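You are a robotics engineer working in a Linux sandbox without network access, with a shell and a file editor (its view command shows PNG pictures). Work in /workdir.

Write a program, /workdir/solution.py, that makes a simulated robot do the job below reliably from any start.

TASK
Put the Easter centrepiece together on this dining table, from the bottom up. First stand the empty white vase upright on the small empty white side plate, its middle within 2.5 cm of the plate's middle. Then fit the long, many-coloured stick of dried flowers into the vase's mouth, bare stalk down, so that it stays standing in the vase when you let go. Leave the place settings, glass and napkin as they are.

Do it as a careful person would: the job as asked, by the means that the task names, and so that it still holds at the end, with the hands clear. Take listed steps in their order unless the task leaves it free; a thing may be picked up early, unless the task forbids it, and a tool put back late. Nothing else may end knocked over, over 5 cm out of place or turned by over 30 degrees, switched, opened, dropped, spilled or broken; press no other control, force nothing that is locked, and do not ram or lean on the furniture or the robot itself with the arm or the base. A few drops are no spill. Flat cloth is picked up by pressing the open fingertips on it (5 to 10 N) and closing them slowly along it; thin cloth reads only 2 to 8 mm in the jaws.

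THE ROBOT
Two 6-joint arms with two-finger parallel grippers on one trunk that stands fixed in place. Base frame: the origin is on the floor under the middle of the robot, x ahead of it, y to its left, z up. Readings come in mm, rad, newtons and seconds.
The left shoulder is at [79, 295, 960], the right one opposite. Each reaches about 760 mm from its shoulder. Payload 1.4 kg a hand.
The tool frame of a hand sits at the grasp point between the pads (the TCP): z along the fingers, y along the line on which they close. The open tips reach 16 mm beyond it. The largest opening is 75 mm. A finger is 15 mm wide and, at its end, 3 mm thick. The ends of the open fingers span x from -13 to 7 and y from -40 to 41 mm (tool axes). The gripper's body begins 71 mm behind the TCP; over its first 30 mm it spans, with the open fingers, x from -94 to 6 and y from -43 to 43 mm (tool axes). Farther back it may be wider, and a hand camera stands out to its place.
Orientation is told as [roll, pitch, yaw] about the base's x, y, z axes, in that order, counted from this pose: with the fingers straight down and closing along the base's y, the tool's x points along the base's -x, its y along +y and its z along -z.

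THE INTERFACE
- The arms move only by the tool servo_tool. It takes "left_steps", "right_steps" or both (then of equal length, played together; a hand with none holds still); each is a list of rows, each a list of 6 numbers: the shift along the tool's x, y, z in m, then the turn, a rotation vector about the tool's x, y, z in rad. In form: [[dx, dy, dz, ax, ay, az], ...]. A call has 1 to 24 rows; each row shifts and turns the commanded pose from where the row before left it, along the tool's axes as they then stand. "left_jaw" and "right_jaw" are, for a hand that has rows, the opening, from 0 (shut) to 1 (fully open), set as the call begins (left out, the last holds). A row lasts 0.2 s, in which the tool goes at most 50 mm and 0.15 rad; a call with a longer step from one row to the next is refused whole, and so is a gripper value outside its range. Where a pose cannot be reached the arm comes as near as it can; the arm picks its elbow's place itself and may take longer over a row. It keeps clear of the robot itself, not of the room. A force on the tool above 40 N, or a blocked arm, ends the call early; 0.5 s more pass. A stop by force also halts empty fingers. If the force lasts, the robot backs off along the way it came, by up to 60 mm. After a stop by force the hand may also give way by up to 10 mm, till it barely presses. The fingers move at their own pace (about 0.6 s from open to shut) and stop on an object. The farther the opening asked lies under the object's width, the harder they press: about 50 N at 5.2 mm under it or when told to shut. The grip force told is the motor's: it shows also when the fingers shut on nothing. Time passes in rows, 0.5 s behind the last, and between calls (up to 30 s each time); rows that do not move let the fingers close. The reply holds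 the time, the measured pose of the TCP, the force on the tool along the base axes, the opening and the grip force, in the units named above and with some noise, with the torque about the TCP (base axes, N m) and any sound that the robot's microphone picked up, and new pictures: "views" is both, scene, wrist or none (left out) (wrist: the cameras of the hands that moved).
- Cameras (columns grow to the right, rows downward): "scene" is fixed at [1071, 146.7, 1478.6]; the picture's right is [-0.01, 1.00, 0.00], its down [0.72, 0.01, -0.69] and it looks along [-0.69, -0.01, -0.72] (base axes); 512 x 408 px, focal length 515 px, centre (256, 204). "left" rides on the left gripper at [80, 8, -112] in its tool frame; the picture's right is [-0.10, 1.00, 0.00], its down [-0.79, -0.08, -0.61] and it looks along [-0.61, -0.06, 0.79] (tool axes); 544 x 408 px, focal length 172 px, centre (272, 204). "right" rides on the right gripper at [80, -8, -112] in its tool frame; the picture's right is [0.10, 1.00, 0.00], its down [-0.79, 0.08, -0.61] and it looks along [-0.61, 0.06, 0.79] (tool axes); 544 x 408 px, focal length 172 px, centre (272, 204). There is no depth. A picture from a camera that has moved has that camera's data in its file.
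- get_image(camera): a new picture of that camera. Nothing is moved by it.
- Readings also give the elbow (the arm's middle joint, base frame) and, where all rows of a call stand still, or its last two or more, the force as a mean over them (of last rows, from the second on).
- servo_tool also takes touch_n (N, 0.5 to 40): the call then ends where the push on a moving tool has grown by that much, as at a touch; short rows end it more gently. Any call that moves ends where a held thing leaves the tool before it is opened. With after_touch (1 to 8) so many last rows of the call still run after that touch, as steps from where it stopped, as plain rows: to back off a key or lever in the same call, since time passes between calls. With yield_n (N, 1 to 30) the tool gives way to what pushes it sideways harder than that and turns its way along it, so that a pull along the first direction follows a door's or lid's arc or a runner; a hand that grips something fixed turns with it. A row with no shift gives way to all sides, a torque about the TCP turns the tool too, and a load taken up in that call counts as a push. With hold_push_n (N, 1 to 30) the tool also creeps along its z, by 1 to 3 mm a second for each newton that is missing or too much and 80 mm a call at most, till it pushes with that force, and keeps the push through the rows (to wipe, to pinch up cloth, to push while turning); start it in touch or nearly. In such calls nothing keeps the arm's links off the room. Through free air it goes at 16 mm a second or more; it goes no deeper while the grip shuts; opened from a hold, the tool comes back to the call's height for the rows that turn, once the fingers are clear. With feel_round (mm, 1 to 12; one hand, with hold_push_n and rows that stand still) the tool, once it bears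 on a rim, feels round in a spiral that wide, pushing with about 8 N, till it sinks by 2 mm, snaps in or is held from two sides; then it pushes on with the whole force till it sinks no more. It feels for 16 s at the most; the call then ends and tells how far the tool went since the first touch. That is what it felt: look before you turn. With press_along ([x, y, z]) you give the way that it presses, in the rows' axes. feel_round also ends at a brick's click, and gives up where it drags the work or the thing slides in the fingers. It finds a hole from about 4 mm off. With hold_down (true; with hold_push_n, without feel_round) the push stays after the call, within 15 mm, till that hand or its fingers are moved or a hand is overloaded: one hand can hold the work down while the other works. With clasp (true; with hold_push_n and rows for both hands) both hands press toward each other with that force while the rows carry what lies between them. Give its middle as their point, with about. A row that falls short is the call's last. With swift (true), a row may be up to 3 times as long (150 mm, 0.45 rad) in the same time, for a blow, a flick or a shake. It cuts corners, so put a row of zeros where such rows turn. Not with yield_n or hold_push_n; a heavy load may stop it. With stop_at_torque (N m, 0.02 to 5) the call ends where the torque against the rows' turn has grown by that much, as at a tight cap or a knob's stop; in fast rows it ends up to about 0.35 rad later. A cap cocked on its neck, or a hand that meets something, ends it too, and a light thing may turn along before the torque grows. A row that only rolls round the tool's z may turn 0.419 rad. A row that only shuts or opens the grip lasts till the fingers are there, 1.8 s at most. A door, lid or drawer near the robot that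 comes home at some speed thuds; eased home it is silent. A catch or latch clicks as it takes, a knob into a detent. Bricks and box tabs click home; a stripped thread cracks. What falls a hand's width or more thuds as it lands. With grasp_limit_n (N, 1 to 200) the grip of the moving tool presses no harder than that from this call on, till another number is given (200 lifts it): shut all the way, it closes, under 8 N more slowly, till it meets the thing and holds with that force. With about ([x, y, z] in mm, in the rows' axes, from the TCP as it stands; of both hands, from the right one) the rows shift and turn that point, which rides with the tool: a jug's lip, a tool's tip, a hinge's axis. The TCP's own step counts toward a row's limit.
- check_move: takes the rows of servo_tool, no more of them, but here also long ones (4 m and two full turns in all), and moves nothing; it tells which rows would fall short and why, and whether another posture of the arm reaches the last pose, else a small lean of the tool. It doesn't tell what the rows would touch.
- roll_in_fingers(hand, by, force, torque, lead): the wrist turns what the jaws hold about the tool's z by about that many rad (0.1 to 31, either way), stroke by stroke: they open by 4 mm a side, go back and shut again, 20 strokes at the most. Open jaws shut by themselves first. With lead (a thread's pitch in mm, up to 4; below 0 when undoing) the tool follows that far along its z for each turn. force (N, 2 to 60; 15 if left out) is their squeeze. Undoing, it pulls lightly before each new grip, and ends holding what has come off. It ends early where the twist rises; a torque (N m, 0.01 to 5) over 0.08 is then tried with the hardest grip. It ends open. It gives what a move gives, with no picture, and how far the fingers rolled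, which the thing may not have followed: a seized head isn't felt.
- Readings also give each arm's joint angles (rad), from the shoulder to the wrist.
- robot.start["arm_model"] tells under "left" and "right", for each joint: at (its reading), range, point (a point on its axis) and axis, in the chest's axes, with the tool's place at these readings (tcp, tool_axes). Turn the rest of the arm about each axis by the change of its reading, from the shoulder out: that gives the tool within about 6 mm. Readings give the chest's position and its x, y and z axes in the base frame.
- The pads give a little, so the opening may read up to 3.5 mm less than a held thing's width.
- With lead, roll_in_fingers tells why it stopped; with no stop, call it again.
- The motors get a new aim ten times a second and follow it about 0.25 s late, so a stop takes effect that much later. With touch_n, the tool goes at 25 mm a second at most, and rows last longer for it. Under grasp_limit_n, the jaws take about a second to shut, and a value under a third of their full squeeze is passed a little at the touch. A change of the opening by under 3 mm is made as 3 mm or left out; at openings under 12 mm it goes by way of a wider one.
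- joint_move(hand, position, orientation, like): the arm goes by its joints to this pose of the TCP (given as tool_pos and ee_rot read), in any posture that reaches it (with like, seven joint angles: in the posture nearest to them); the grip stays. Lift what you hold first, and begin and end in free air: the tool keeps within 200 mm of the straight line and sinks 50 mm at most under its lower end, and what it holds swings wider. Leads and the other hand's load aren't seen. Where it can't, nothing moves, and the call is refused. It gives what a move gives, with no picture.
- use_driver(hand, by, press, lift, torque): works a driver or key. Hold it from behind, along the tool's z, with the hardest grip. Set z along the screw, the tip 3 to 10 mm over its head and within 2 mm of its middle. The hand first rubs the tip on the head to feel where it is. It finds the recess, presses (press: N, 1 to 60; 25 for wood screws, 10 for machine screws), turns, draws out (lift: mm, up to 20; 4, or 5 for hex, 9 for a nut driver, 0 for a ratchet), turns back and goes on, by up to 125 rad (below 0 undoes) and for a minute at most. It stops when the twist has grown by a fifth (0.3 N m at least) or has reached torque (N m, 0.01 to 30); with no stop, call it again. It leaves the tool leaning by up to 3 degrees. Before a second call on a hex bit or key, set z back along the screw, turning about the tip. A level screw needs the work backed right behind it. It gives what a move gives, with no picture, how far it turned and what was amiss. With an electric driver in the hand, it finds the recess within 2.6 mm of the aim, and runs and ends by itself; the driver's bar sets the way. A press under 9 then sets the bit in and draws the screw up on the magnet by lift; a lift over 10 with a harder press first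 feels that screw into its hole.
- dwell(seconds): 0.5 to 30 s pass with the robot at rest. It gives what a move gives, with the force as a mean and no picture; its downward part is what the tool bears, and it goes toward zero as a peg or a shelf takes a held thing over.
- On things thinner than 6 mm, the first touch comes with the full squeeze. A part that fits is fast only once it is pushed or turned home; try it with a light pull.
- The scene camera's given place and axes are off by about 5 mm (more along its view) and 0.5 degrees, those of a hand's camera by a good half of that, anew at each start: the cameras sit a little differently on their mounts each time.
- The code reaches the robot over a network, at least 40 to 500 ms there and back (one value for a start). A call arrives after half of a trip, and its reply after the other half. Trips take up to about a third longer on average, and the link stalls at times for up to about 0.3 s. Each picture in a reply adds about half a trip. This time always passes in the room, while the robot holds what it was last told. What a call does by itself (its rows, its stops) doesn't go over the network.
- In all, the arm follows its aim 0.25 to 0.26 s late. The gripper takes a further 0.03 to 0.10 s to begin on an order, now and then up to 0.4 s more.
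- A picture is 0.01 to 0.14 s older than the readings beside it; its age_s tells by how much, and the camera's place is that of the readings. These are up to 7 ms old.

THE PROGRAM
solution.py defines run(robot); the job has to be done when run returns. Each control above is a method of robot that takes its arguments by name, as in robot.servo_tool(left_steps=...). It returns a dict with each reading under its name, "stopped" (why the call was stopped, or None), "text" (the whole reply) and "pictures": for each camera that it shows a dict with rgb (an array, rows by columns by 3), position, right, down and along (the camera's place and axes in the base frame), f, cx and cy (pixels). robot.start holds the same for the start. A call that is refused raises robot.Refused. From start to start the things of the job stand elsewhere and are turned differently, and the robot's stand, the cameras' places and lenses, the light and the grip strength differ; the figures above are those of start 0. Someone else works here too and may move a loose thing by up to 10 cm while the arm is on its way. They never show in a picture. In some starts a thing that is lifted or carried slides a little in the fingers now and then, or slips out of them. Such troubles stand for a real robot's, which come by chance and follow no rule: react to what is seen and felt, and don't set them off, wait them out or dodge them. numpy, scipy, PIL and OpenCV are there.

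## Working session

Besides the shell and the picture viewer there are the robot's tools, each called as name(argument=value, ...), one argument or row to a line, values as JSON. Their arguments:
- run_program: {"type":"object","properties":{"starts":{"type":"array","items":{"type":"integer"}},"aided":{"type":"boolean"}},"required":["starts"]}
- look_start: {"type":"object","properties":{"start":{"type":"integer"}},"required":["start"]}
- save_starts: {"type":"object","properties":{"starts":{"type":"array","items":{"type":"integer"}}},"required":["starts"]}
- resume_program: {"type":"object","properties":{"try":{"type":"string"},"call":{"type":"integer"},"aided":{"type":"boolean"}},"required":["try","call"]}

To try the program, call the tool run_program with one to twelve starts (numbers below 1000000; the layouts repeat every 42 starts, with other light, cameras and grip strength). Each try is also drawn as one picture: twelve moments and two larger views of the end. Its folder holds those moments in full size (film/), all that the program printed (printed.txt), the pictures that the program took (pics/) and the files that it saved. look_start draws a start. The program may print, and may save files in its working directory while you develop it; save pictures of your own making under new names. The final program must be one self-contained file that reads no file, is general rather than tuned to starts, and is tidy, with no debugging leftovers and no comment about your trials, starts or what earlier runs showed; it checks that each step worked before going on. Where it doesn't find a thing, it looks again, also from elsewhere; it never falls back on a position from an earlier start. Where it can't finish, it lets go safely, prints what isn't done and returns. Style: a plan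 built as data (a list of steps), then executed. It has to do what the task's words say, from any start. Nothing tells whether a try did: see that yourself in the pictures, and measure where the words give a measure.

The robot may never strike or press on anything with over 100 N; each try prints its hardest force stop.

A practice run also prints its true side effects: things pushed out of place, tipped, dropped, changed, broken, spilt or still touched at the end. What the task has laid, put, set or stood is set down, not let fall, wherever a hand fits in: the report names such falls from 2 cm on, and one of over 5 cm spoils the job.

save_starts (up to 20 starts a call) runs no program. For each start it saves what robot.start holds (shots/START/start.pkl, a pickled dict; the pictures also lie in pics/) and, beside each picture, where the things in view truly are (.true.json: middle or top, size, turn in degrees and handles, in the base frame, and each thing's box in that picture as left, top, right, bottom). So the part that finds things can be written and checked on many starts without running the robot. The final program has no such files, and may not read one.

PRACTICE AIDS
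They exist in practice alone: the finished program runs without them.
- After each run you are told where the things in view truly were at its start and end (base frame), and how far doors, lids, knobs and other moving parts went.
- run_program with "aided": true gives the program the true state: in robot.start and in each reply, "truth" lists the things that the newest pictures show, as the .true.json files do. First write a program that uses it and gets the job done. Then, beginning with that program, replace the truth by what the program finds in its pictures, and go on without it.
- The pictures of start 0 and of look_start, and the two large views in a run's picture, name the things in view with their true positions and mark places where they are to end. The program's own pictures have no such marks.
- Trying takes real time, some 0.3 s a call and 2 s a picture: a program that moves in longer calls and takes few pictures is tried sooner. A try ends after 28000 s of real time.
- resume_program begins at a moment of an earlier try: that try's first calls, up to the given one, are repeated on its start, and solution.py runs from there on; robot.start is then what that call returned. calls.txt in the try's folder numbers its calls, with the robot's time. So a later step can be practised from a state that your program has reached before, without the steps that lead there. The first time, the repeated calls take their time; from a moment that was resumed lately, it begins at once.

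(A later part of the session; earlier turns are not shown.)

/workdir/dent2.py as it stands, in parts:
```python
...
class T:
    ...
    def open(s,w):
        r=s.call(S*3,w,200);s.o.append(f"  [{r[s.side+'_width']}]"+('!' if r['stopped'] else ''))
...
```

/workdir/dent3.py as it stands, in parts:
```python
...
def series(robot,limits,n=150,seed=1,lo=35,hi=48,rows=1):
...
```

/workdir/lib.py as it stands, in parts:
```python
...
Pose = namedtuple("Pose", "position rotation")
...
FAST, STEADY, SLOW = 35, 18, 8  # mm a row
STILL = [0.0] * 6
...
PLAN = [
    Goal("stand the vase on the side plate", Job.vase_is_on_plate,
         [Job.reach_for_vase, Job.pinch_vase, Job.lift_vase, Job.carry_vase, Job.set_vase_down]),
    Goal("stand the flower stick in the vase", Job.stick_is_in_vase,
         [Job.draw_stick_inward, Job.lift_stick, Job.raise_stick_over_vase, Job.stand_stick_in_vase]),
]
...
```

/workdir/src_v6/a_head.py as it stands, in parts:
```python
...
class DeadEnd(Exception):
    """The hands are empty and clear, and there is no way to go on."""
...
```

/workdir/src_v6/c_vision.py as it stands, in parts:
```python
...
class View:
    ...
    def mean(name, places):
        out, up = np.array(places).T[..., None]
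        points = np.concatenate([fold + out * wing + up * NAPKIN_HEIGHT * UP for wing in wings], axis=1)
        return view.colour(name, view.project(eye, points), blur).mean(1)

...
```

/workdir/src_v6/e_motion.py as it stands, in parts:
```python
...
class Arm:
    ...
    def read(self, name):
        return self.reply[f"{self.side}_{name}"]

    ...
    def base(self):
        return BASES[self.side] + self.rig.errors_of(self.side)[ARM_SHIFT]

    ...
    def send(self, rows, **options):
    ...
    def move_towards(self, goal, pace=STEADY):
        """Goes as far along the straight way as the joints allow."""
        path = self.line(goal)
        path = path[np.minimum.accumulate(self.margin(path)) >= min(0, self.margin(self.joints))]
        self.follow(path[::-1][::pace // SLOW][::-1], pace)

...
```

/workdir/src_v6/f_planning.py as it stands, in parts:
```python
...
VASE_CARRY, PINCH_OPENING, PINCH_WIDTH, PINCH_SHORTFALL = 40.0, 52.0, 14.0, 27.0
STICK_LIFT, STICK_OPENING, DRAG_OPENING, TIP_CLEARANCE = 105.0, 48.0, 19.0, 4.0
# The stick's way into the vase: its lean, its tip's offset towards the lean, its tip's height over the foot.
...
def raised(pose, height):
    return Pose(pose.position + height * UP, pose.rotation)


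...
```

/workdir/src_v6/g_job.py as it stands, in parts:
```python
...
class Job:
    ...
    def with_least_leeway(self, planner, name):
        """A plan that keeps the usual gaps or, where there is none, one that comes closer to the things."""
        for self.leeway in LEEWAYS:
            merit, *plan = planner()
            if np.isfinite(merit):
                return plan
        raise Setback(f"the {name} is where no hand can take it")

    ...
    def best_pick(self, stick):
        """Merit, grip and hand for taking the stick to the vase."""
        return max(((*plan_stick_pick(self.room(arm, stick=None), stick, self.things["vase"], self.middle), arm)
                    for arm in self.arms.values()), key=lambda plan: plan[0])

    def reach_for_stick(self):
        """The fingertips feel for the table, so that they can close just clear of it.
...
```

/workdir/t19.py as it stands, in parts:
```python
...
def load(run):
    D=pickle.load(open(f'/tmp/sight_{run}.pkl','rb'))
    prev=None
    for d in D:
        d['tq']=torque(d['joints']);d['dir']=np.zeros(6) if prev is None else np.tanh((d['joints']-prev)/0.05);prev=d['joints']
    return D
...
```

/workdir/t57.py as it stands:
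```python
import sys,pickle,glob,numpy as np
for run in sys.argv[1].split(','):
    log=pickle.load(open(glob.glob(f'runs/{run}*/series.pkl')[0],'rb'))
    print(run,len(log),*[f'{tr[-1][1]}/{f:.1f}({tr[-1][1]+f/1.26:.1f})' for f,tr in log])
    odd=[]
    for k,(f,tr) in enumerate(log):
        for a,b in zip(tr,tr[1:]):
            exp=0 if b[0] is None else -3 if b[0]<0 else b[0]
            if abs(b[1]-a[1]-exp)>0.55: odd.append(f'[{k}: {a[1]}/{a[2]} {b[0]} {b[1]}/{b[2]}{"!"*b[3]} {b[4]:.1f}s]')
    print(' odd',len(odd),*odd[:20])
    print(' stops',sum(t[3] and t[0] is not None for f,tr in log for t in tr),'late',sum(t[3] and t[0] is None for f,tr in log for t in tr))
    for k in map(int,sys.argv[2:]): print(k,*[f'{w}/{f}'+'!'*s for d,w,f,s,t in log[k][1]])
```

resume_program(
  try="095_start209",
  call=54,
)

```text
start 209: the program ran to its end; ended at 2028 s after 1773 calls; force stops 0; side effects: easter palm broken; picture: runs/102_start209/film.png
truly, at the start (base frame, mm): vase middle [716.0, 181.0, 820.0], turned -70.0 degrees; side plate middle [559.0, -64.0, 768.0], turned 135.0 degrees; dried flower palm middle [500.0, 12.0, 775.0], turned -135.0 degrees; soup spoon middle [277.0, 223.0, 766.0], turned -42.0 degrees; tall glass middle [423.0, 76.0, 828.0], turned 135.0 degrees; folded daffodil napkin middle [444.0, 45.0, 837.0], turned -133.0 degrees; soup plate middle [452.0, 322.0, 784.0], turned 126.0 degrees; boiled egg half middle [466.0, 309.0, 777.0], turned 39.0 degrees; glass charger plate middle [453.0, 325.0, 770.0], turned -154.0 degrees; sausage slice middle [457.0, 353.0, 773.0], turned 135.0 degrees
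truly, at the end (base frame, mm): vase middle [559.0, -67.0, 824.0], turned -72.0 degrees; side plate middle [559.0, -64.0, 768.0], turned 135.0 degrees; dried flower palm middle [676.0, 167.0, 775.0], turned -136.0 degrees; vase top [559.0, -67.0, 770.0], turned -72.0 degrees; folded daffodil napkin middle [444.0, 45.0, 837.0], turned -133.0 degrees; tall glass middle [423.0, 76.0, 828.0], turned 135.0 degrees; boiled egg half middle [466.0, 309.0, 777.0], turned 39.0 degrees; soup plate middle [452.0, 322.0, 784.0], turned 126.0 degrees; glass charger plate middle [453.0, 325.0, 770.0], turned -154.0 degrees; sausage slice middle [457.0, 353.0, 773.0], turned 135.0 degrees; sausage slice middle [865.0, -57.0, 773.0], turned 135.0 degrees; glass charger plate middle [863.0, -85.0, 770.0], turned 118.0 degrees; soup plate middle [864.0, -84.0, 784.0], turned -70.0 degrees; boiled egg half middle [877.0, -100.0, 777.0], turned 43.0 degrees; fork middle [561.0, 498.0, 766.0], turned -48.0 degrees; fork middle [753.0, -262.0, 766.0], turned 137.0 degrees
```

```bash
cd /workdir; python3 t57.py 102 0 1 4
```

```text
102 40 26.9/1.8(28.3) 34.6/0.0(34.6) 35.5/0.1(35.6) 33.4/0.0(33.4) 31.4/0.1(31.5) 29.5/0.1(29.6) 26.6/2.0(28.2) 26.6/1.8(28.0) 33.6/0.1(33.7) 31.9/0.1(32.0) 33.1/0.0(33.1) 34.1/0.0(34.1) 34.1/0.1(34.2) 31.9/0.1(32.0) 33.1/0.1(33.2) 34.1/0.0(34.1) 31.9/0.1(32.0) 33.1/0.1(33.2) 34.8/0.1(34.9) 35.8/0.0(35.8) 33.6/0.0(33.6) 34.8/0.0(34.8) 35.8/0.0(35.8) 39.6/0.1(39.7) 26.9/1.9(28.4) 27.4/1.5(28.6) 27.1/1.6(28.4) 24.7/2.0(26.3) 24.7/1.6(26.0) 24.5/1.9(26.0) 31.0/0.1(31.1) 34.8/0.1(34.9) 24.7/2.0(26.3) 24.0/2.7(26.2) 24.7/1.8(26.1) 24.5/1.9(26.0) 34.3/0.1(34.4) 35.5/0.0(35.5) 36.5/0.0(36.5) 34.3/0.1(34.4)
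 odd 220 [1: 32.4/0.0 -1.9 32.4/0.0 1.0s] [1: 32.4/0.0 -1.9 32.4/0.0 1.1s] [1: 33.6/0.0 -1.9 33.6/0.1 1.1s] [1: 33.6/0.1 -1.9 33.6/0.2 1.0s] [1: 34.6/0.1 -1.9 34.6/0.1 1.0s] [1: 33.6/0.2 -1.9 33.6/0.1 1.0s] [1: 34.6/0.2 -1.9 34.6/0.1 1.0s] [1: 33.6/0.1 -1.9 33.6/0.1 1.0s] [1: 34.6/0.1 -1.9 34.6/0.0 1.0s] [2: 39.6/0.1 -1.9 39.6/0.1 1.1s] [2: 39.6/0.1 -1.9 39.6/0.0 1.0s] [2: 35.5/0.1 -1.9 35.5/0.1 1.0s] [2: 35.5/0.1 -1.9 35.5/0.0 1.1s] [2: 35.5/0.1 -1.9 35.5/0.1 1.0s] [2: 35.5/0.1 -1.9 35.5/0.1 1.0s] [2: 35.5/0.0 -1.9 35.5/0.1 1.0s] [2: 35.5/0.1 -1.9 35.5/0.1 1.0s] [3: 35.5/0.1 -1.9 35.5/0.1 1.0s] [3: 35.5/0.0 -1.9 35.5/0.1 1.0s] [3: 35.5/0.1 -1.9 35.5/0.0 1.1s]
 stops 18 late 0
0 33.8/0.1 33.8/0.2 37.9/0.0 34.8/0.1 31.7/0.1 31.7/0.1 35.8/0.1 32.9/0.1 30.0/0.5 30.0/0.4 30.0/0.6 30.0/0.4 34.8/0.1 31.9/0.2 29.0/0.8 29.0/0.4 29.0/0.0 29.0/0.4 34.1/0.0 31.0/0.1 28.1/1.0 28.1/0.4 28.3/0.7 28.3/0.4 33.1/0.1 30.2/0.0 27.4/1.6 27.4/1.5 27.4/0.8 27.4/1.2 32.4/0.2 29.5/0.5 26.9/1.4 26.9/1.7 26.9/1.7 26.9/2.3
1 28.1/1.0! 28.1/0.8 28.1/1.7 28.1/0.7 33.1/0.0 30.0/0.2 27.4/0.8! 27.4/1.4 27.4/0.9 27.4/1.6 32.4/0.0 32.4/0.0 32.4/0.0 32.4/0.1 36.2/0.0 33.4/0.0 30.2/0.1 30.2/0.0 34.3/0.1 31.2/0.1 28.3/0.3 28.6/0.8 28.6/0.5 28.6/0.9 33.6/0.0 33.6/0.1 33.6/0.2 33.6/0.1 37.4/0.0 34.6/0.1 34.6/0.1 34.6/0.1 38.4/0.0 35.5/0.0 32.4/0.0 32.4/0.1 36.5/0.0 33.6/0.2 33.6/0.1 33.6/0.1 37.4/0.1 34.6/0.2 34.6/0.1 34.6/0.0 38.4/0.0 35.5/0.1 32.4/0.0 32.4/0.0 36.5/0.0 33.6/0.1 33.6/0.1 33.6/0.1 37.4/0.1 34.6/0.1 34.6/0.0
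4 34.3/0.0 34.3/0.1 38.4/0.1 35.3/0.0 32.4/0.2 32.4/0.1 36.2/0.3 33.4/0.1 30.5/0.5 30.5/0.1 30.5/0.8 30.5/0.5 35.5/0.1 35.5/0.0 35.5/0.1 35.5/0.1 39.4/0.0 36.2/0.1 33.4/0.2 33.4/0.1 37.2/0.0 34.3/0.0 31.2/0.0 31.2/0.0 35.3/0.1 32.4/0.0 32.4/0.0 32.4/0.0 36.2/0.0 33.4/0.2 33.4/0.1 33.4/0.0 37.2/0.0 34.3/0.0 31.2/0.0 31.2/0.0 35.3/0.1 32.2/0.1 29.3/0.6 29.3/0.3 29.3/0.3 29.3/0.5 34.3/0.1 31.2/0.1 28.6/0.7 28.6/0.9 28.6/0.8 28.6/1.0 33.6/0.1 33.6/0.0 33.6/0.1 33.6/0.1 37.4/0.1 34.3/0.1 31.4/0.1
```

```bash
cd /workdir && python3 t57.py 102 24 25 26 27 28 | tail -5 | cut -c1-1200
```

```text
24 33.6/0.1 33.6/0.0 37.7/0.1 34.6/0.2 31.7/0.0 31.7/0.0 35.5/0.1 32.6/0.1 29.8/0.8 29.8/0.9 29.8/0.5 29.8/0.5 34.8/0.1 31.7/0.3 28.8/0.5 28.8/1.1 28.8/0.8 28.8/0.9 33.8/0.1 31.0/0.0 31.0/0.0 31.0/0.0 34.8/0.1 31.7/0.0 29.0/0.9 29.0/0.6 29.0/1.1 29.0/0.7 34.1/0.0 31.0/0.2 28.3/0.8 28.3/1.1 28.3/0.9 28.3/1.0 33.1/0.0 30.2/0.1 27.4/1.4 27.4/1.0 27.4/1.4 27.4/1.5 32.4/0.1 29.5/0.6 26.9/1.4! 26.9/2.0 26.9/2.2 26.9/2.1
25 28.1/1.0 28.1/1.3 28.1/1.0 28.1/1.4 33.1/0.2 30.0/0.0 27.4/1.5 27.4/1.3 27.4/1.5 27.4/1.8
26 28.6/0.6! 28.6/0.5 28.6/0.5 28.6/0.8 33.6/0.0 33.6/0.1 33.6/0.2 33.6/0.2 38.4/0.0 35.5/0.1 32.4/0.0 32.4/0.1 36.5/0.0 33.4/0.0 30.5/0.2 30.5/0.0 34.3/0.1 31.4/0.2 28.6/0.6 28.6/0.9 28.6/0.5 28.6/0.5 33.6/0.1 33.6/0.1 33.6/0.2 33.6/0.0 37.4/0.1 34.6/0.1 31.4/0.1 31.4/0.1 35.5/0.0 32.4/0.1 29.5/0.7 29.5/0.9 29.5/0.4 29.5/1.1 34.6/0.0 31.7/0.1 28.8/0.4 28.8/0.9 28.8/0.5 28.8/0.3 33.6/0.0 30.7/0.1 27.8/1.1 27.8/1.5 27.8/1.1 27.8/1.0 32.9/0.0 30.0/0.1 27.1/1.7 27.1/1.9 27.1/1.1 27.1/1.7
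27 28.6/0.1! 28.6/0.2 32.4/0.0 29.5/0.0 26.6/0.1 26.6/0.4 31.7/0.1 28.6/0.1 25.9/1.1 25.9/0.8 25.9/0.9 25.9/0.9 30.7/0.1 27.8/0.4 25.2/1.3! 25.2/1.5 25.2/1.7 25.2/1.0 30.0/0.0 27.1/0.3 24.7/1.6! 24.7/2.7 24.7/1.8 24.7/1.9
28 33.6/0.0 33.6/0.0 37.7/0.1 34.6/0.1 31.7/0.1 31.7/0.0 35.5/0.0 32.6/0.1 29.5/0.1 29.5/0.0 33.6/0.1 30.7/0.1 30.7/0.1 30.7/0.0 34.6/0.0 31.7/0.0 28.6/0.4 28.6/0.1 28.6/0.0 28.6/0.0 32.6/0.1 29.5/0.1 26.6/0.3 26.6/0.3 26.6/0.2 26.6/0.9 31.7/0.0 28.8/0.0 28.8/0.1 28.8/0.1 32.6/0.0 29.8/0.2 29.8/0.0 29.8/0.2 33.6/0.1 30.7/0.0 27.6/0.1 27.6/0.6 32.6/0.0 29.8/0.0 26.9/0.7 26.9/0.2 26.9/0.6 26.9/0.2 31.7/0.0 28.8/0.1 25.9/1.1 25.9/0.6 25.9/0.9 25.9/1.0 31.0/0.1 28.1/0.8 25.2/1.7 25.2/1.1 25.2/0.6 25.2/1.7 30.2/0.1 27.4/0.1 24.7/1.6!
```

```bash
cd /workdir && cat wedge.py | cut -c1-220; for r in 078 080 082 084 085 087 088 089 090 093 094; do echo == $r; cut -c1-380 runs/$r*/dent.txt | head -4; done
```

```text
import sys;sys.path.insert(0,'/workdir')
from lib import *
class Fake:
    def __init__(s,r):
        s.r=r;s.start=r.servo_tool(left_steps=[STILL],right_steps=[STILL],views='both');s.stops=0
    def servo_tool(s,**k):
        rep=s.r.servo_tool(**k)
        return rep
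def setup(robot,side='left'):
    f=Fake(robot);arm=Arm(f,side,Rig());arm.opening=arm.ordered=48.0
    return f,arm
def wedge(robot,targets,forces=(3,6,9),pics=False):
    f,arm=setup(robot);base=arm.goal;out=open('dent.txt','w');z0=base.position[2]
    y=base.rotation[:,1];back=unit(UP-y*y[2])
    def st(): return f"z{arm.read('tool_pos')[2]-z0:.1f} {arm.read('width')}/{arm.read('finger_force')}"
    def tr():
        if not pics: return ''
        r=robot.servo_tool(left_steps=[STILL],views='both');t=[x for x in r.get('truth',[]) if 'palm' in x['name']]
        return str(t and (t[0]['centre'],t[0]['yaw'],t[0]['tilt']))
    for w in targets:
        o=[f'{w}:']
        try:
            arm.opening=34.0;arm.send([STILL]*2);o.append(st())
            arm.move(Pose(base.position+27*back,base.rotation),SLOW)
            arm.opening=w;arm.send([STILL]*2);o.append(st()+tr())
            arm.move(base,SLOW);o.append(st())
            for F in forces: arm.bear(-F,np.array([0,0,10.]));o.append(f'F{F} '+st())
            o.append(tr())
            arm.bear(0,np.zeros(3));o.append('F0 '+st())
            arm.move(raised(base,25),SLOW);o.append('up '+st()+tr())
            arm.move(raised(base,2),SLOW)
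        except Setback as e: o.append('STOP '+str(e)[:60]+st());arm.bear(0,np.zeros(3))
        try: arm.open_jaws(48.0);arm.move(base,SLOW)
        except Setback as e: o.append('STOP2')
        print(*o,sep=' | ',file=out);out.flush()
def wedge2(robot,targets,force=6,pics=False,pace=1.0):
    f,arm=setup(robot);base=arm.goal;out=open('dent.txt','w');z0=base.position[2]
    y=base.rotation[:,1];back=unit(UP-y*y[2])
    def st(): return f"z{arm.read('tool_pos')[2]-z0:.1f} y{(arm.read('tool_pos')-base.position)@y:.1f} {arm.read('width')}/{arm.read('finger_force')}"
    def tr():
        if not pics: return ''
        r=robot.servo_tool(left_steps=[STILL],views='both');t=[x for x in r.get('truth',[]) if 'palm' in x['name']]
        return str(t and (t[0]['centre'],t[0]['yaw'],t[0]['tilt']))
    for w in targets:
        o=[f'{w}:']
        try:
            arm.move(Pose(base.position+35*back,base.rotation),SLOW)
            arm.opening=w;arm.send([STILL]*2);o.append(st()+tr())
            rows=[]
            for h in np.arange(34,-0.1,-pace): rows+=arm.rows_to(arm.solve(Pose(base.position+h*back,base.rotation)),2*pace)
            arm.load_point=np.array([0,0,10.]);arm.weight=-force;rows+=arm.rows_to(arm.aim,pace)
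            for k in range(0,len(rows),6): arm.send(rows[k:k+6]);o.append(st())
            o.append(tr())
            arm.bear(0,np.zeros(3));o.append('F0 '+st())
            arm.move(raised(base,30),SLOW);o.append('up '+st()+tr())
            arm.move(raised(base,4),SLOW)
        except Setback as e: o.append('STOP '+str(e)[:60]+st());arm.bear(0,np.zeros(3))
        try: arm.open_jaws(48.0);arm.move(base,SLOW)
        except Setback as e: o.append('STOP2')
        print(*o,sep=' | ',file=out);out.flush()
def trial(robot,conds,n=60,seed=0,side='left'):
    """conds: list of (limit, extra height, roll change)"""
    f,arm=setup(robot,side);base=arm.goal;out=open('dent.txt','w');rng=np.random.default_rng(seed)
    y=base.rotation[:,1];along=unit(np.cross(y,UP));across=np.cross(UP,along);log=[];c0=None;o=[]
    def g(): return f"{arm.read('width')}/{arm.read('finger_force')}"
    for k in range(n):
        L,h,roll=conds[k%len(conds)]
        try:
            pose=Pose(base.position+h*UP+rng.uniform(-2.5,2.5)*across,spin(along*roll)@base.rotation)
            arm.opening=48+rng.uniform(-1.5,1.5)
            rows=[]
            for p in (raised(pose,12),raised(pose,6),pose): rows+=arm.rows_to(arm.solve(p),SLOW)
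            arm.send([STILL]+rows,grasp_limit_n=200)
            arm.opening=0.0;arm.send([STILL]*6,grasp_limit_n=L);a=g();w1=arm.read('width');arm.send([STILL])
            w,F=arm.read('width'),arm.read('finger_force');c=w+F/1.26
            ref=np.median([x[1] for x in log[-3:]]) if log else c
            log.append((k%len(conds),c,w,F));o.append(f"{'abcdef'[k%len(conds)]}"+(f'({a})' if abs(w1-w)>0.4 else '')+g()+('*' if c<ref-1.4 else ''))
            if w<17: break
        except Setback as e: o.append('STOP')
    print(*o,file=out);out.flush()
    try: arm.open_jaws(48.0)
    except Setback: pass
import pickle
def trial2(robot,limits,n=120,seed=0,side='left',stop=20.5,opening=46):
    f,arm=setup(robot,side);base=arm.goal;rng=np.random.default_rng(seed)
    y=base.rotation[:,1];along=unit(np.cross(y,UP));across=np.cross(UP,along);log=[]
    def g(): return (arm.reply['clock']-t0,arm.read('width'),arm.read('finger_force'))
    for k in range(n):
        L=limits[k%len(limits)];tr=[]
        try:
            pose=Pose(base.position+rng.uniform(-2.5,2.5)*across,base.rotation)
            o=arm.opening=opening+rng.uniform(-2,2)
            rows=[]
            for p in (raised(pose,8),pose): rows+=arm.rows_to(arm.solve(p),STEADY)
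            arm.send([STILL]*2+rows,grasp_limit_n=200);t0=arm.reply['clock']
            arm.opening=0.0;arm.send([[(-1)**k*1e-4,0,0,0,0,0]],grasp_limit_n=L);tr.append(g());arm.send([STILL]*4);tr.append(g())
        except Setback as e: tr=[]
        if tr:
            log.append((L,o,tr));pickle.dump(log,open('series.pkl','wb'))
            if tr[-1][1]<stop: break
    try: arm.open_jaws(48.0)
    except Setback: pass
def press(robot,conds,unroll=0.0):
    """conds: (gap, force, distance)"""
    f,arm=setup(robot);base=arm.goal;out=open('dent.txt','w');z0=base.position[2]
    def truth():
        r=robot.servo_tool(left_steps=[STILL],views='both');return [x for x in r.get('truth',[]) if 'palm' in x['name']][0]
    def tr():
        t=truth();return str((t['centre'],t['yaw'],t['tilt']))
    t=truth();along=heading(np.radians(t['yaw']));c0=np.array(t['centre'])
    y=base.rotation[:,1];roll=np.arcsin(y[2])*np.sign(np.cross(along,y)[2])
    centre=base.position+10*base.rotation[:,2]
    Rr=spin(-along*roll*unroll);base=Pose(centre+Rr@(base.position-centre),Rr@base.rotation)
    y=base.rotation[:,1];back=unit(UP-y*y[2])
    def st(): return f"z{arm.read('tool_pos')[2]-z0:.1f} y{(arm.read('tool_pos')-base.position)@np.cross(UP,along):.1f} x{(arm.read('tool_pos')-base.position)@-along:.0f} {arm.read('width')}/{arm.read('finger_force')} F{
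    arm.move(raised(arm.goal,45),SLOW);x=0
    print(tr(),np.degrees(roll),file=out)
    for gap,F,D in conds:
        o=[f'{gap},{F},{D}:']
        P=lambda h,x:Pose(base.position+h*back-x*along,base.rotation)
        try:
            arm.opening=gap;arm.move(P(45,x),SLOW);arm.send([STILL]*2)
            arm.move(P(22,x),SLOW);o.append(st())
            arm.bear(-F,np.array([0,0,16.]));o.append(st())
            arm.move(P(22,x+D/2),SLOW);o.append(st());x+=D
            arm.move(P(22,x),SLOW);o.append(st())
            arm.bear(0,np.zeros(3));arm.move(P(45,x),SLOW);o.append(tr())
        except Setback as e: o.append('STOP '+str(e)[:60]+st());arm.bear(0,np.zeros(3))
        print(*o,sep=' | ',file=out);out.flush()
== 078
0 27.4/1.4 +2.12 26.7/1.9 dt 1.6 end (30.0, 0.5)
1 24.9/4.2 +2.00 27.4/1.9 dt 1.5 end (27.4, 2.0)
2 25.3/3.2 +2.36 27.2/0.1 dt 1.9 end (27.2, 0.0)
3 22.0/4.2 +2.01 24.4/1.5 dt 1.6 end (24.4, 0.9)
== 080
0.15 25.8/2.6 25.5/3.2 24.4/5.3>>25.9/3.6,25.9/2.3,dt1.5 24.9/4.0 24.2/6.2 23.7/5.7>>26.9/1.8,23.9/1.8,dt1.7 21.8/3.3 24.9/2.9 25.9/3.1 29.3/1.5 26.7/1.7 28.3/1.8 25.1/2.2 26.9/2.8 28.1/1.7 27.9/1.8 25.1/5.8 27.6/1.8 25.1/5.9 26.0/3.8 28.6/0.9 26.2/2.6 24.6/6.2>>28.1/2.3,28.0/1.6,dt2.0 27.6/2.0
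0.45 27.9/1.9 24.9/5.4>>28.4/2.5,28.1/1.6,dt1.7 26.0/3.2 27.4/1.5 27.9/1.1 26.0/3.9 25.9/2.9 23.2/5.4>>27.0/4.2,26.6/2.0,dt1.6 24.8/3.9 25.1/3.1 27.3/1.6 26.9/2.2 23.2/6.2>>26.2/11.9,24.4/4.9,dt1.7 26.6/1.2 27.0/1.8 23.7/3.3>>27.3/2.7,23.9/0.1,dt1.6
0.7 0.0/24.9
== 082
(0.7, 1, 1) 24.1/5.7>>24.6/4.8,24.6/4.2,dt1.5 23.9/6.1>>26.6/8.4,24.5/0.3,dt1.7
(0.15, 1, 1) 23.7/5.6>>27.0/9.3,23.8/1.8,dt1.6 20.6/5.4
(-0.5, 1, 0) 24.6/5.3 16.9/5.5
(0.7, 3, 0) 23.9/5.9>>27.4/2.4,27.3/2.1,dt1.8
== 084
27.4/1.1 24.4/5.3 24.4/5.0 (21.0/4.3)21.7/5.3 22.5/3.8 24.8/1.6 24.2/1.8 24.5/2.0 23.1/2.9 23.0/4.0 24.4/2.2 22.3/5.7 21.0/6.1 (29.5/2.4)23.2/3.4 22.0/4.0 27.4/2.7 25.5/1.8 (26.0/1.5)21.3/5.9 25.8/1.8 (25.3/0.6)21.6/12.6>>19.5/5.7,19.5/6.1T (26.5/3.4)19.9/7.2 (23.4/1.6)20.3/0.7>>25.9/2.3,25.9/2.1T 19.6/5.0 22.3/5.6 24.5/4.9 25.2/3.4 25.1/3.6 24.5/5.1 26.0/2.6 24.9/3.3 26.7/1.4 
== 085
26.5/3.9 25.0/6.2 26.5/2.9 28.1/1.7 25.7/4.2 26.9/3.0 26.5/3.9 26.5/2.7 26.5/3.8 24.2/5.6 23.8/5.7 25.0/2.9 25.0/3.5 24.2/5.6 24.2/4.5 24.6/3.8 (21.8/1.2)19.5/17.3>>19.9/6.0,19.9/7.0T 20.3/5.2 20.7/3.9 19.9/5.8 18.7/6.4 21.1/2.0 19.9/4.0 21.1/2.4 19.1/5.6 19.5/4.3 19.5/5.3 21.1/2.3 19.1/5.1 (21.8/1.8)21.4/1.7 19.5/4.9 19.5/5.3 21.1/2.0 19.5/4.8 (18.7/6.8)19.1/5.5 21.1/1.9 19.1/
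== 087
27.5: | z0.1 33.6/0.1 | z16.3 27.6/0.0([494.0, 15.0, 776.0], -133.0, 0) | z3.7 27.4/0.1 | F3 z-4.1 27.4/0.0 | F6 z-5.6 27.1/0.1 | F9 z-6.5 26.9/0.0 | ([500.0, 9.0, 775.0], -133.0, 3) | F0 z-3.5 27.4/0.3 | up z15.5 27.4/0.0([495.0, 8.0, 775.0], -136.0, 3)
27: | z-2.3 34.3/0.1 | z15.9 27.4/0.0([492.0, 10.0, 775.0], -133.0, 3) | z-3.0 26.6/0.1 | F3 z-4.6 26.6/0.1 | F6 z-5.8 26.4/0.1 | F9 z-6.3 26.4/0.0 | ([496.0, 5.0, 775.0], -135.0, 4) | F0 z-3.5 26.6/0.3 | up z15.9 26.6/0.0([493.0, 6.0, 775.0], -136.0, 3)
26.5: | z-0.6 33.6/0.1 | z16.1 26.6/0.0([489.0, 8.0, 775.0], -134.0, 3) | z1.4 26.6/0.0 | F3 z-4.3 26.6/0.1 | F6 z-5.5 26.4/0.2 | F9 z-6.2 26.4/0.1 | ([494.0, 4.0, 775.0], -136.0, 3) | F0 z-3.4 26.6/0.5 | up z14.7 26.6/0.1([493.0, 4.0, 775.0], -137.0, 3)
26: | z-2.1 33.6/0.0 | z16.2 25.7/0.0([490.0, 6.0, 775.0], -134.0, 3) | z2.9 25.7/0.0 | F3 z-3.9 25.9/1.6 | F6 z-5.4 25.4/0.0 | F9 z-6.6 25.4/0.1 | ([495.0, 2.0, 775.0], -137.0, 4) | F0 z-3.5 25.7/0.1 | up z18.6 25.7/0.0([491.0, 3.0, 775.0], -137.0, 3)
== 088
27.5: | z23.3 y7.3 27.6/0.2([500.0, 12.0, 775.0], -135.0, 0) | z24.3 y3.8 27.6/0.1 | z19.2 y1.5 27.6/0.0 | z15.4 y0.3 27.6/0.0 | z12.2 y-1.7 27.8/0.3 | z11.4 y-3.7 27.8/0.9 | z5.2 y-5.1 27.8/0.3 | z2.0 y-5.8 27.8/0.1 | z-0.1 y-5.7 27.8/0.5 | z-2.5 y-5.4 27.8/0.6 | z-4.1 y-4.7 27.8/0.3 | z-4.3 y-4.7 27.6/0.0 | z-4.9 y-3.7 27.6/0.1 | z-5.1 y-3.7 27.6/0.1 | z-5.3 y-3.4 27.6/0.1 | 
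27: | z25.3 y4.9 26.9/0.1([499.0, 10.0, 776.0], -134.0, 0) | z27.4 y1.7 26.9/0.0 | z20.8 y0.3 26.9/0.1 | z15.7 y-0.4 26.9/0.0 | z13.0 y-1.7 26.9/0.3 | z12.4 y-4.0 26.9/1.1 | z11.1 y-5.9 26.9/0.6 | z4.2 y-6.3 27.1/1.9 | z0.6 y-6.5 26.9/1.0 | z-0.1 y-6.5 26.9/0.5 | z-4.1 y-4.7 26.9/0.7 | z-4.5 y-4.4 26.9/0.1 | z-4.6 y-4.4 26.9/0.2 | z-5.1 y-3.7 26.9/0.0 | z-5.0 y-3.9 26.9/0.1 | (
26.5: | z27.4 y4.6 26.9/0.1([494.0, 11.0, 776.0], -134.0, 0) | z28.6 y1.4 26.9/0.1 | z23.2 y-1.6 26.9/0.0 | z17.6 y-0.6 26.9/0.1 | z15.3 y-3.1 26.9/0.0 | z11.7 y-4.7 26.9/0.7 | z11.3 y-6.2 26.9/0.1 | z0.2 y-4.9 26.4/0.3 | z-1.6 y-4.6 26.4/0.2 | z-3.0 y-3.3 26.4/0.6 | z-4.1 y-2.2 26.2/0.1 | z-4.4 y-2.0 26.2/0.0 | z-5.0 y-1.8 26.2/0.0 | z-5.2 y-1.6 26.2/0.0 | z-5.4 y-1.4 26.2/0.1
== 089
a23.8/4.6 a25.2/2.2 a24.7/2.3 a24.2/2.9 a25.0/2.3 a22.3/5.4 a24.7/2.6 a26.2/1.5 a23.5/3.2 a23.5/4.1 a(18.5/0.3)17.8/6.0* a22.3/2.3* a26.2/2.4 a22.3/2.4 a22.1/2.4 a22.8/1.5 STOP a25.2/1.4 a20.4/6.6 a22.8/5.3 a17.0/7.0* a19.7/1.9* a17.5/4.5* a21.6/3.4 a24.2/2.2 a21.1/2.7 a22.6/1.3 a22.8/1.5 a20.6/4.2 a22.3/1.7 a20.2/1.5* a22.6/1.7 a21.4/2.0 a21.4/3.1 a20.2/2.3* a21.8/2.5 a19.0/4.
== 090
a23.7/3.5 a22.7/4.6 a22.7/4.5 a23.9/2.0 a24.6/2.3 a25.8/1.5 a23.0/4.0 a23.0/4.4 a23.7/2.5 a24.2/2.0 a22.5/5.0 a23.7/2.7 a23.4/3.0 a25.8/1.6 a23.9/2.7 a23.7/2.6 a20.4/4.3* a(19.0/1.6)19.6/4.7* a19.5/4.8 a20.9/2.2 a21.4/1.5 a20.3/3.0 a20.2/4.1 a20.7/1.8 a16.9/6.1
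== 093
([500.0, 12.0, 775.0], -135.0, 0) 19.39678330105829
16,2,50: | STOP the pose is out of reachz34.6 y-4.4 x-1 47.8/0.1 F[-0.7, -0.3, -2.3]
16,4,50: | STOP the pose is out of reachz34.9 y-4.6 x-1 15.6/0.0 F[1.7, 0.0, -1.9]
20,3,50: | STOP the pose is out of reachz34.9 y-4.6 x-1 15.6/0.0 F[1.4, 0.3, -2.5]
== 094
([500.0, 12.0, 775.0], -135.0, 0) 19.39678330105829
16,2,50: | z18.5 y-6.4 x-1 15.6/0.1 F[-7.0, 2.7, 2.3] | z15.9 y-6.3 x-1 15.8/0.1 F[-10.1, 3.9, 3.9] | z14.9 y-9.3 x17 15.8/0.4 F[-12.3, 1.8, 2.5] | STOP the pose is out of reachz14.9 y-9.3 x17 15.8/0.4 F[-12.3, 1.8, 2.5]
16,4,50: | STOP the pose is out of reachz17.8 y-8.0 x19 15.6/0.4 F[-12.2, 1.9, 1.0]
20,3,50: | STOP the pose is out of reachz18.1 y-7.8 x19 15.6/0.0 F[-7.9, 1.4, 2.3]
```

```bash
cd /workdir && cat > t58.py <<'E'
import pickle,numpy as np,sys,glob
for r in sys.argv[1:]:
    L=pickle.load(open(glob.glob(f'runs/{r}*/series.pkl')[0],'rb'))
    F=np.array([(e[-1][-1][2]+e[-1][-2][2])/2 for e in L]);w=np.array([e[-1][-1][1] for e in L]);c=w+F/1.26
    print(r)
    for i,e in enumerate(L):
        if F[i]>2.3 and e[0]<1.5:
            c0=np.median(c[max(0,i-5):i]) if i else c[0]
            print(f' {i} gap {e[1]-c0:.1f}',*[f'{t:.1f}s {c0-x:.1f}/{f}' for t,x,f in e[-1][:2]],f'F {F[i]:.1f} dc {np.median(c[i:i+4])-c0:.1f}',sep=' | ')
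E
python3 t58.py 100 101
```

```text
100
 6 gap 9.5 | 1.9s 3.3/3.7 | 3.7s 3.3/3.0 | F 3.3 dc -0.7
 7 gap 4.6 | 1.2s 2.5/1.9 | 3.0s 2.5/3.1 | F 2.8 dc -0.5
 8 gap 6.5 | 1.8s 3.5/4.2 | 3.6s 3.5/3.7 | F 3.5 dc -0.2
 12 gap 7.1 | 2.1s 3.4/3.4 | 3.9s 3.4/3.9 | F 3.7 dc -0.3
 13 gap 7.5 | 1.7s 2.7/3.6 | 3.5s 2.7/3.4 | F 3.4 dc 0.2
 14 gap 4.4 | 1.5s 2.7/3.3 | 3.2s 2.7/3.4 | F 3.3 dc 0.2
 17 gap 7.5 | 1.9s 3.1/3.9 | 3.7s 3.1/3.8 | F 4.0 dc 0.3
 20 gap 9.9 | 2.0s 3.9/4.4 | 3.8s 3.5/3.9 | F 4.1 dc -0.1
 22 gap 7.6 | 1.7s 3.6/4.1 | 3.5s 3.6/3.2 | F 3.5 dc -0.1
 26 gap 7.3 | 1.7s 3.5/3.6 | 3.5s 3.5/3.4 | F 3.6 dc 0.3
 42 gap 7.2 | 1.2s 2.4/5.1 | 3.0s 2.8/3.1 | F 3.2 dc -0.9
 44 gap 9.5 | 2.1s 5.3/9.7 | 3.9s 5.3/4.2 | F 4.6 dc -1.8
 46 gap 6.1 | 1.7s 4.4/3.6 | 3.5s 4.4/3.8 | F 3.7 dc -1.5
 48 gap 4.4 | 1.0s -0.7/0.6 | 2.8s 2.9/3.0 | F 3.2 dc -0.1
 51 gap 10.0 | 1.9s 3.7/13.7 | 4.4s 6.5/5.9 | F 5.3 dc -2.3
 53 gap 6.9 | 1.2s 2.9/7.8 | 3.0s 5.3/3.7 | F 3.7 dc -2.2
 57 gap 10.0 | 1.4s -0.1/0.2 | 3.2s 2.7/3.3 | F 3.1 dc -0.2
 74 gap 7.0 | 1.2s 2.9/4.6 | 2.9s 3.3/3.5 | F 3.7 dc -0.3
 80 gap 9.0 | 2.0s 3.0/3.1 | 3.8s 3.0/3.3 | F 3.7 dc -0.2
 81 gap 3.8 | 1.5s 3.3/6.1 | 3.3s 4.1/5.1 | F 5.0 dc -0.2
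 83 gap 5.7 | 1.8s 3.6/1.8 | 3.7s 4.4/5.5 | F 5.3 dc -0.6
 84 gap 6.4 | 1.8s 3.6/5.9 | 3.6s 4.8/5.5 | F 5.3 dc -0.7
 85 gap 0.7 | 0.8s 2.8/2.7 | 2.6s 2.8/3.0 | F 2.8 dc -0.7
 102 gap 9.3 | 1.4s 3.0/4.2 | 3.2s 3.0/3.6 | F 4.0 dc -0.1
 103 gap 6.4 | 1.9s 4.2/1.3 | 3.8s 4.2/5.0 | F 5.0 dc -0.2
 104 gap 6.5 | 1.2s 2.6/5.7 | 2.9s 3.0/3.9 | F 3.7 dc -0.1
 105 gap 4.5 | 1.1s 2.9/5.3 | 2.9s 3.3/4.0 | F 4.0 dc -0.2
 106 gap 5.6 | 1.8s 1.6/18.5 | 3.6s 4.0/5.0 | F 5.0 dc -0.0
 114 gap 9.3 | 1.9s 3.8/1.1 | 3.7s 4.2/5.2 | F 5.5 dc -0.2
 121 gap 9.9 | 2.0s 3.7/3.3 | 3.8s 4.1/5.9 | F 5.4 dc -0.3
 122 gap 5.9 | 1.6s 4.2/15.1 | 3.4s 4.2/5.0 | F 4.9 dc -0.3
 123 gap 3.3 | 1.8s 5.8/15.6 | 3.7s 4.6/5.6 | F 5.4 dc -0.7
 136 gap 8.1 | 1.4s 1.9/1.8 | 3.2s 1.5/2.6 | F 2.4 dc -0.1
 144 gap 6.9 | 1.7s 2.9/4.1 | 3.5s 2.9/4.3 | F 4.2 dc 0.2
 166 gap 6.9 | 1.2s 2.1/8.0 | 3.0s 2.9/4.8 | F 4.5 dc 0.1
 173 gap 6.4 | 1.7s 3.7/6.9 | 3.6s 3.7/4.5 | F 4.7 dc 0.1
 174 gap 3.9 | 1.6s 4.1/13.4 | 3.8s 3.7/5.1 | F 5.1 dc 0.2
 175 gap 4.8 | 1.6s 2.9/4.1 | 3.4s 2.9/3.9 | F 3.9 dc 0.2
 192 gap 5.5 | 1.8s 4.0/0.9 | 3.6s 4.0/5.1 | F 4.8 dc -0.2
 194 gap 4.5 | 1.2s 3.0/4.2 | 3.0s 3.0/3.6 | F 3.2 dc -0.0
 196 gap 7.0 | 1.7s 3.4/1.6 | 3.7s 3.8/4.8 | F 4.8 dc 0.0
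 197 gap 4.5 | 1.0s 2.2/7.3 | 2.8s 3.0/3.8 | F 3.8 dc 0.1
 199 gap 5.9 | 1.8s 3.8/14.2 | 3.6s 3.8/5.6 | F 5.4 dc 0.5
101
 2 gap 5.7 | 1.1s -0.0/0.6 | 3.4s 7.5/4.5 | F 4.5 dc -3.4
 3 gap 4.8 | 1.2s 1.7/0.8 | 3.5s 6.1/5.6 | F 5.2 dc -2.8
 5 gap 7.0 | 1.7s 3.6/16.9 | 3.5s 4.5/4.3 | F 4.2 dc -1.2
 6 gap 6.6 | 1.2s 2.1/9.6 | 3.1s 3.8/3.5 | F 3.5 dc -1.0
 8 gap 7.4 | 1.2s 1.5/9.6 | 3.0s 2.7/3.5 | F 3.4 dc -0.1
 15 gap 7.0 | 1.8s 3.6/7.8 | 4.2s 4.1/4.6 | F 5.0 dc -0.1
 17 gap 7.2 | 1.2s 1.1/12.7 | 3.1s 3.0/3.6 | F 3.2 dc -0.1
 20 gap 9.7 | 1.5s 0.6/0.5 | 3.9s 8.3/15.6 | F 10.7 dc 0.5
```

```bash
cd /workdir && cat dev.py; cat devlib.py | cut -c1-200; cat build.sh final.py; cat runs/097_*/printed.txt | cut -c1-150
```

```text
"""dev wrapper: logs against truth when aided"""
import sys,pickle,time;sys.path.insert(0,'/workdir')
import lib
from lib import *
from devvis import things_of
LOG=[];f0=lambda v:np.round(np.asarray(v,float)).astype(int).tolist()
out=open('dev.txt','w')
def say(*a):
    print(*a,file=out);out.flush()
class Spy:
    def __init__(s,r): s.r=r;s.start=r.start;s.Refused=r.Refused;s.n=0;s.last=r.start
    def servo_tool(s,**k):
        rep=s.r.servo_tool(**k);s.n+=1;s.last=rep
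        LOG.append((s.n,{a:b for a,b in k.items()},{a:b for a,b in rep.items() if a not in('pictures',)}))
        return rep
def hook(name,after):
    f=getattr(Job,name)
    def g(job,*a,**k):
        t0=time.process_time();r=f(job,*a,**k);after(job,name,time.process_time()-t0);return r
    g.__name__=name;setattr(Job,name,g)
    for goal in PLAN:
        goal.steps[:]=[g if s is f else s for s in goal.steps]
def tr(job): return job.robot.last.get('truth') or []
def one(job,n):
    l=[t for t in tr(job) if t['name']==n and 'centre' in t];return l[0] if l else None
def centre(n,t): return t.foot+60*t.axis if n=='vase' else t.tip+179*t.along if n=='stick' else t+8*UP
NAMES={'vase':'vase','plate':'side plate','stick':'dried flower palm'}
def head(job): return f"#{job.robot.n} t={job.robot.last['clock']:.0f}"
def looked(job,name,dt):
    o=[]
    for n in sorted(job.seen):
        t=one(job,NAMES[n]);c=centre(n,job.things[n]);o.append(f"{n} {max(job.ratings[n]):.2f} {f0(c)}"+(f" err {f0(c-t['centre'])}" if t else '')+(f" tilt {np.degrees(np.arccos(job.things[n].axis[2])):.0f}/{t and t['tilt']}" if n=='vase' and c[2]>821 else ''))
    say(head(job),f'look {dt:.1f}s',' | '.join(o),'MISSING '+str({k:[round(x,2) for x in v] for k,v in job.ratings.items() if k not in job.seen}) if set(job.ratings)-job.seen else '')
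    say('      ',[(a,b,round(float(np.linalg.norm(c)),1)) for a,b,c in getattr(job.rig,'last',[])],'L',np.round(np.degrees(job.rig.errors_of('left')[:6]),1).tolist(),f0(job.rig.errors_of('left')[6:9]))
def heldf(job,name,dt):
    n=job.holding;th=carried(job.arm.pose,job.held);t=one(job,NAMES[n]);c=centre(n,th)
    say('       HELD',*locate_held.last,('depth %.0f'%(120+job.held[0]@job.held[1]) if n=='vase' else 's %.0f'%-(job.held[0]@job.held[1])),'w',job.arm.read('width'),'tilt %.0f'%np.degrees(np.arccos(th[1][2])),f0(c),(f"err {f0(c-t['centre'])} {t.get('tilt')} {t.get('foot_top_z')}" if t else ''))
def stepped(job,name,dt):
    a=job.arm
    say(head(job),name,f'{dt:.1f}s',*((a.side,'tcp',f0(a.pose.position),'miss',f0(a.miss()),'q',np.round(a.joints,2).tolist(),'w',a.read('width'),'g',a.read('finger_force'),'F',a.read('contact_force')) if a else ()))
    if name=='straddle': say('       hold',f0(job.held[0]),np.round(job.held[1],2).tolist(),'tilt %.0f'%np.degrees(np.arccos(-a.pose.rotation[2,2])))
def surveyed(job,name,dt):
    t=one(job,'folded daffodil napkin');b,r,o=getattr(locate_napkin,'last',(np.zeros(3),0,[]));say(head(job),'survey',f0(b[:2]),f0(np.degrees(b[2])),round(r,2),np.round(o,2),t and t['centre'],[f0(a.pose.position) for a in job.arms.values()])
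import copy
LOOKS=[]
_look=Job.look
def look(job):
    before=dict(n=job.robot.n+1,errors=job.rig.errors.copy(),cov=job.rig.covariance.copy(),things=dict(job.things),seen=set(job.seen),holding=job.holding,held=job.held,side=job.arm and job.arm.side,calibrated=set(job.calibrated))
    _look(job)
    rep=job.robot.last
    before.update(reply={k:v for k,v in rep.items() if k!='pictures'},shots={c:{k:(cv2.imencode('.png',np.asarray(v))[1] if k=='rgb' else v) for k,v in sh.items()} for c,sh in rep['pictures'].items()},errors2=job.rig.errors.copy(),things2=dict(job.things))
    LOOKS.append(before)
Job.look=look
hook('look',looked);hook('check_hold',heldf);hook('survey',surveyed)
for n in ('straddle','close_on','release','back_out','lift_vase','carry_vase','lift_stick','raise_stick_over_vase','drag_stick'): hook(n,stepped)
_init=Setback.__init__
def init(s,*a): _init(s,*a);say('   SETBACK',*a)
Setback.__init__=init
def run(robot):
    try: lib.run(Spy(robot))
    finally: pickle.dump(LOG,open('log.pkl','wb'));pickle.dump(LOOKS,open('looks.pkl','wb'))
import numpy as np,pickle
from scipy.spatial.transform import Rotation as Rot
np.set_printoptions(precision=1,suppress=True,linewidth=170)
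R0=np.diag([-1.,1,-1])
def rpy(r,p,y): return Rot.from_euler('xyz',[r,p,y]).as_matrix()@R0
def deg(r,p,y): return rpy(*np.radians([r,p,y]))
class H:
    def __init__(s,robot,side):
        s.robot=robot;s.side=side;s.last=robot.start;s.p,s.R=s.meas();s.log=[]
    def meas(s,r=None):
        r=r or s.last
        return np.array(r[s.side+'_tool_pos']),rpy(*r[s.side+'_ee_rot'])
    def rows(s,p,R,step=30,rstep=0.12):
        rv=Rot.from_matrix(s.R.T@R).as_rotvec(); n=max(1,int(np.ceil(max(np.linalg.norm(p-s.p)/step,np.linalg.norm(rv)/rstep))))
        out=[];Rc=s.R
        for i in range(n):
            out.append(list(Rc.T@(p-s.p)/n/1000)+list(rv/n));Rc=Rc@Rot.from_rotvec(rv/n).as_matrix()
        return [[float(x) for x in r] for r in out]
    def go(s,p,R=None,jaw=None,views=None,step=30,rstep=0.12,still=0,tag='',**kw):
        p=np.array(p,float);R=s.R if R is None else R
        rows=s.rows(p,R,step,rstep)+[[0.]*6]*still
        while rows:
            a=dict(kw);a[s.side+'_steps']=rows[:24];rows=rows[24:]
            if jaw is not None:a[s.side+'_jaw']=jaw
            if views and not rows:a['views']=views
            r=s.robot.servo_tool(**a)
            if r['stopped']:break
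        s.last=r;s.p,s.R=p,R
        s.report(tag)
        return r
    def report(s,tag=''):
        r=s.last;mp,mR=s.meas()
        print(f"{tag} t={r['clock']:.1f} cmd{s.p} err{mp-s.p} rot{np.degrees(Rot.from_matrix(mR@s.R.T).as_rotvec())} F{r[s.side+'_contact_force']} w={r[s.side+'_width']} g={r[s.side+'_finger_force']} 
        s.log.append((tag,s.p.copy(),s.R.copy(),r))
    def sync(s): s.p,s.R=s.meas()
#!/bin/sh
cd /workdir; cat src/[a-z]_*.py > lib.py
import re,glob
parts=[open(f).read().strip('\n') for f in sorted(glob.glob('/workdir/src/[a-z]_*.py'))]
s='\n\n\n'.join(parts)+'\n'
s=''.join(l for l in s.splitlines(True) if not re.match(r'\s*(self\.ratings|self\.last|locate_napkin\.last|locate_held\.last) = ',l))
open('/workdir/solution.py','w').write(s)
print(len(s.splitlines()),'lines; longest',max(map(len,s.splitlines())))
Setback: stopped in row 4 (left hand): the held thing left the tool; the commanded pose is now the measured one
Setback: the vase is no longer where it was
Setback: stopped in row 3 (left hand): the held thing left the tool; the commanded pose is now the measured one
Setback: the stick cannot be stood in the vase
Setback: stopped in row 3 (left hand): the held thing left the tool; the commanded pose is now the measured one
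Setback: stopped in row 4 (left hand): the held thing left the tool; the commanded pose is now the measured one
Setback: stopped in row 3 (left hand): the held thing left the tool; the commanded pose is now the measured one
Setback: the stick has slipped out of the fingers
Setback: the stick has slipped out of the fingers
```

```bash
cd /workdir && sed -i 's/= 105.0, 48.0, 19.0, 4.0/= 105.0, 48.0, 13.0, 4.0/' src/f_planning.py && sh build.sh && cat > dev_ease.py <<'E'
import sys;sys.path.insert(0,'/workdir')
exec(open('/workdir/dev.py').read())
def series(job,n=24,force=1.3):
    job.grip,job.arm=job.with_least_leeway(lambda:job.best_pick(job.things["stick"]),"stick")
    job.reach_for_stick();arm=job.arm;base=arm.goal;along=job.things['stick'].along
    rng=np.random.default_rng(0);log=[]
    def order(d):
        c=arm.reply['clock'];stop=False
        if d is not None: arm.opening=arm.read('width')+d
        try: arm.send([STILL])
        except Slip: stop=True
        tr.append((d,arm.read('width'),arm.read('finger_force'),stop,arm.reply['clock']-c,arm.read('tool_pos')[2]));return arm.read('finger_force')
    def step():
        w=arm.read('width')
        for by in (-1.95,-2.1,-2.3,-2.6):
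            f=order(by)
            if arm.read('width')<w-1: break
        return f
    for k in range(n):
        tr=[]
        if k%6==0:
            if k:
                order(48-arm.read('width'));pose=Pose(base.position+rng.uniform(-12,12)*along,base.rotation)
                with suppress(Setback): arm.move_towards(raised(pose,10),SLOW);arm.move_towards(pose,SLOW)
            order(36-arm.read('width'))
        else: order(int(rng.integers(4,6)))
        for j in range(14):
            f=step()
            if f>0.2: f=np.mean([f]+[order(None) for _ in range(2 if f>0.6 else 1)])
            if f>force or arm.read('width')<19: break
            order(4 if f<0.25 else 5);order(-3)
        log.append((f,tr));pickle.dump(log,open('series.pkl','wb'))
        if arm.read('width')<19: break
    order(20)
    raise DeadEnd('done')
PLAN[1].steps[1]=series
E
cp dev_ease.py solution.py
```

```text
(no output)
```

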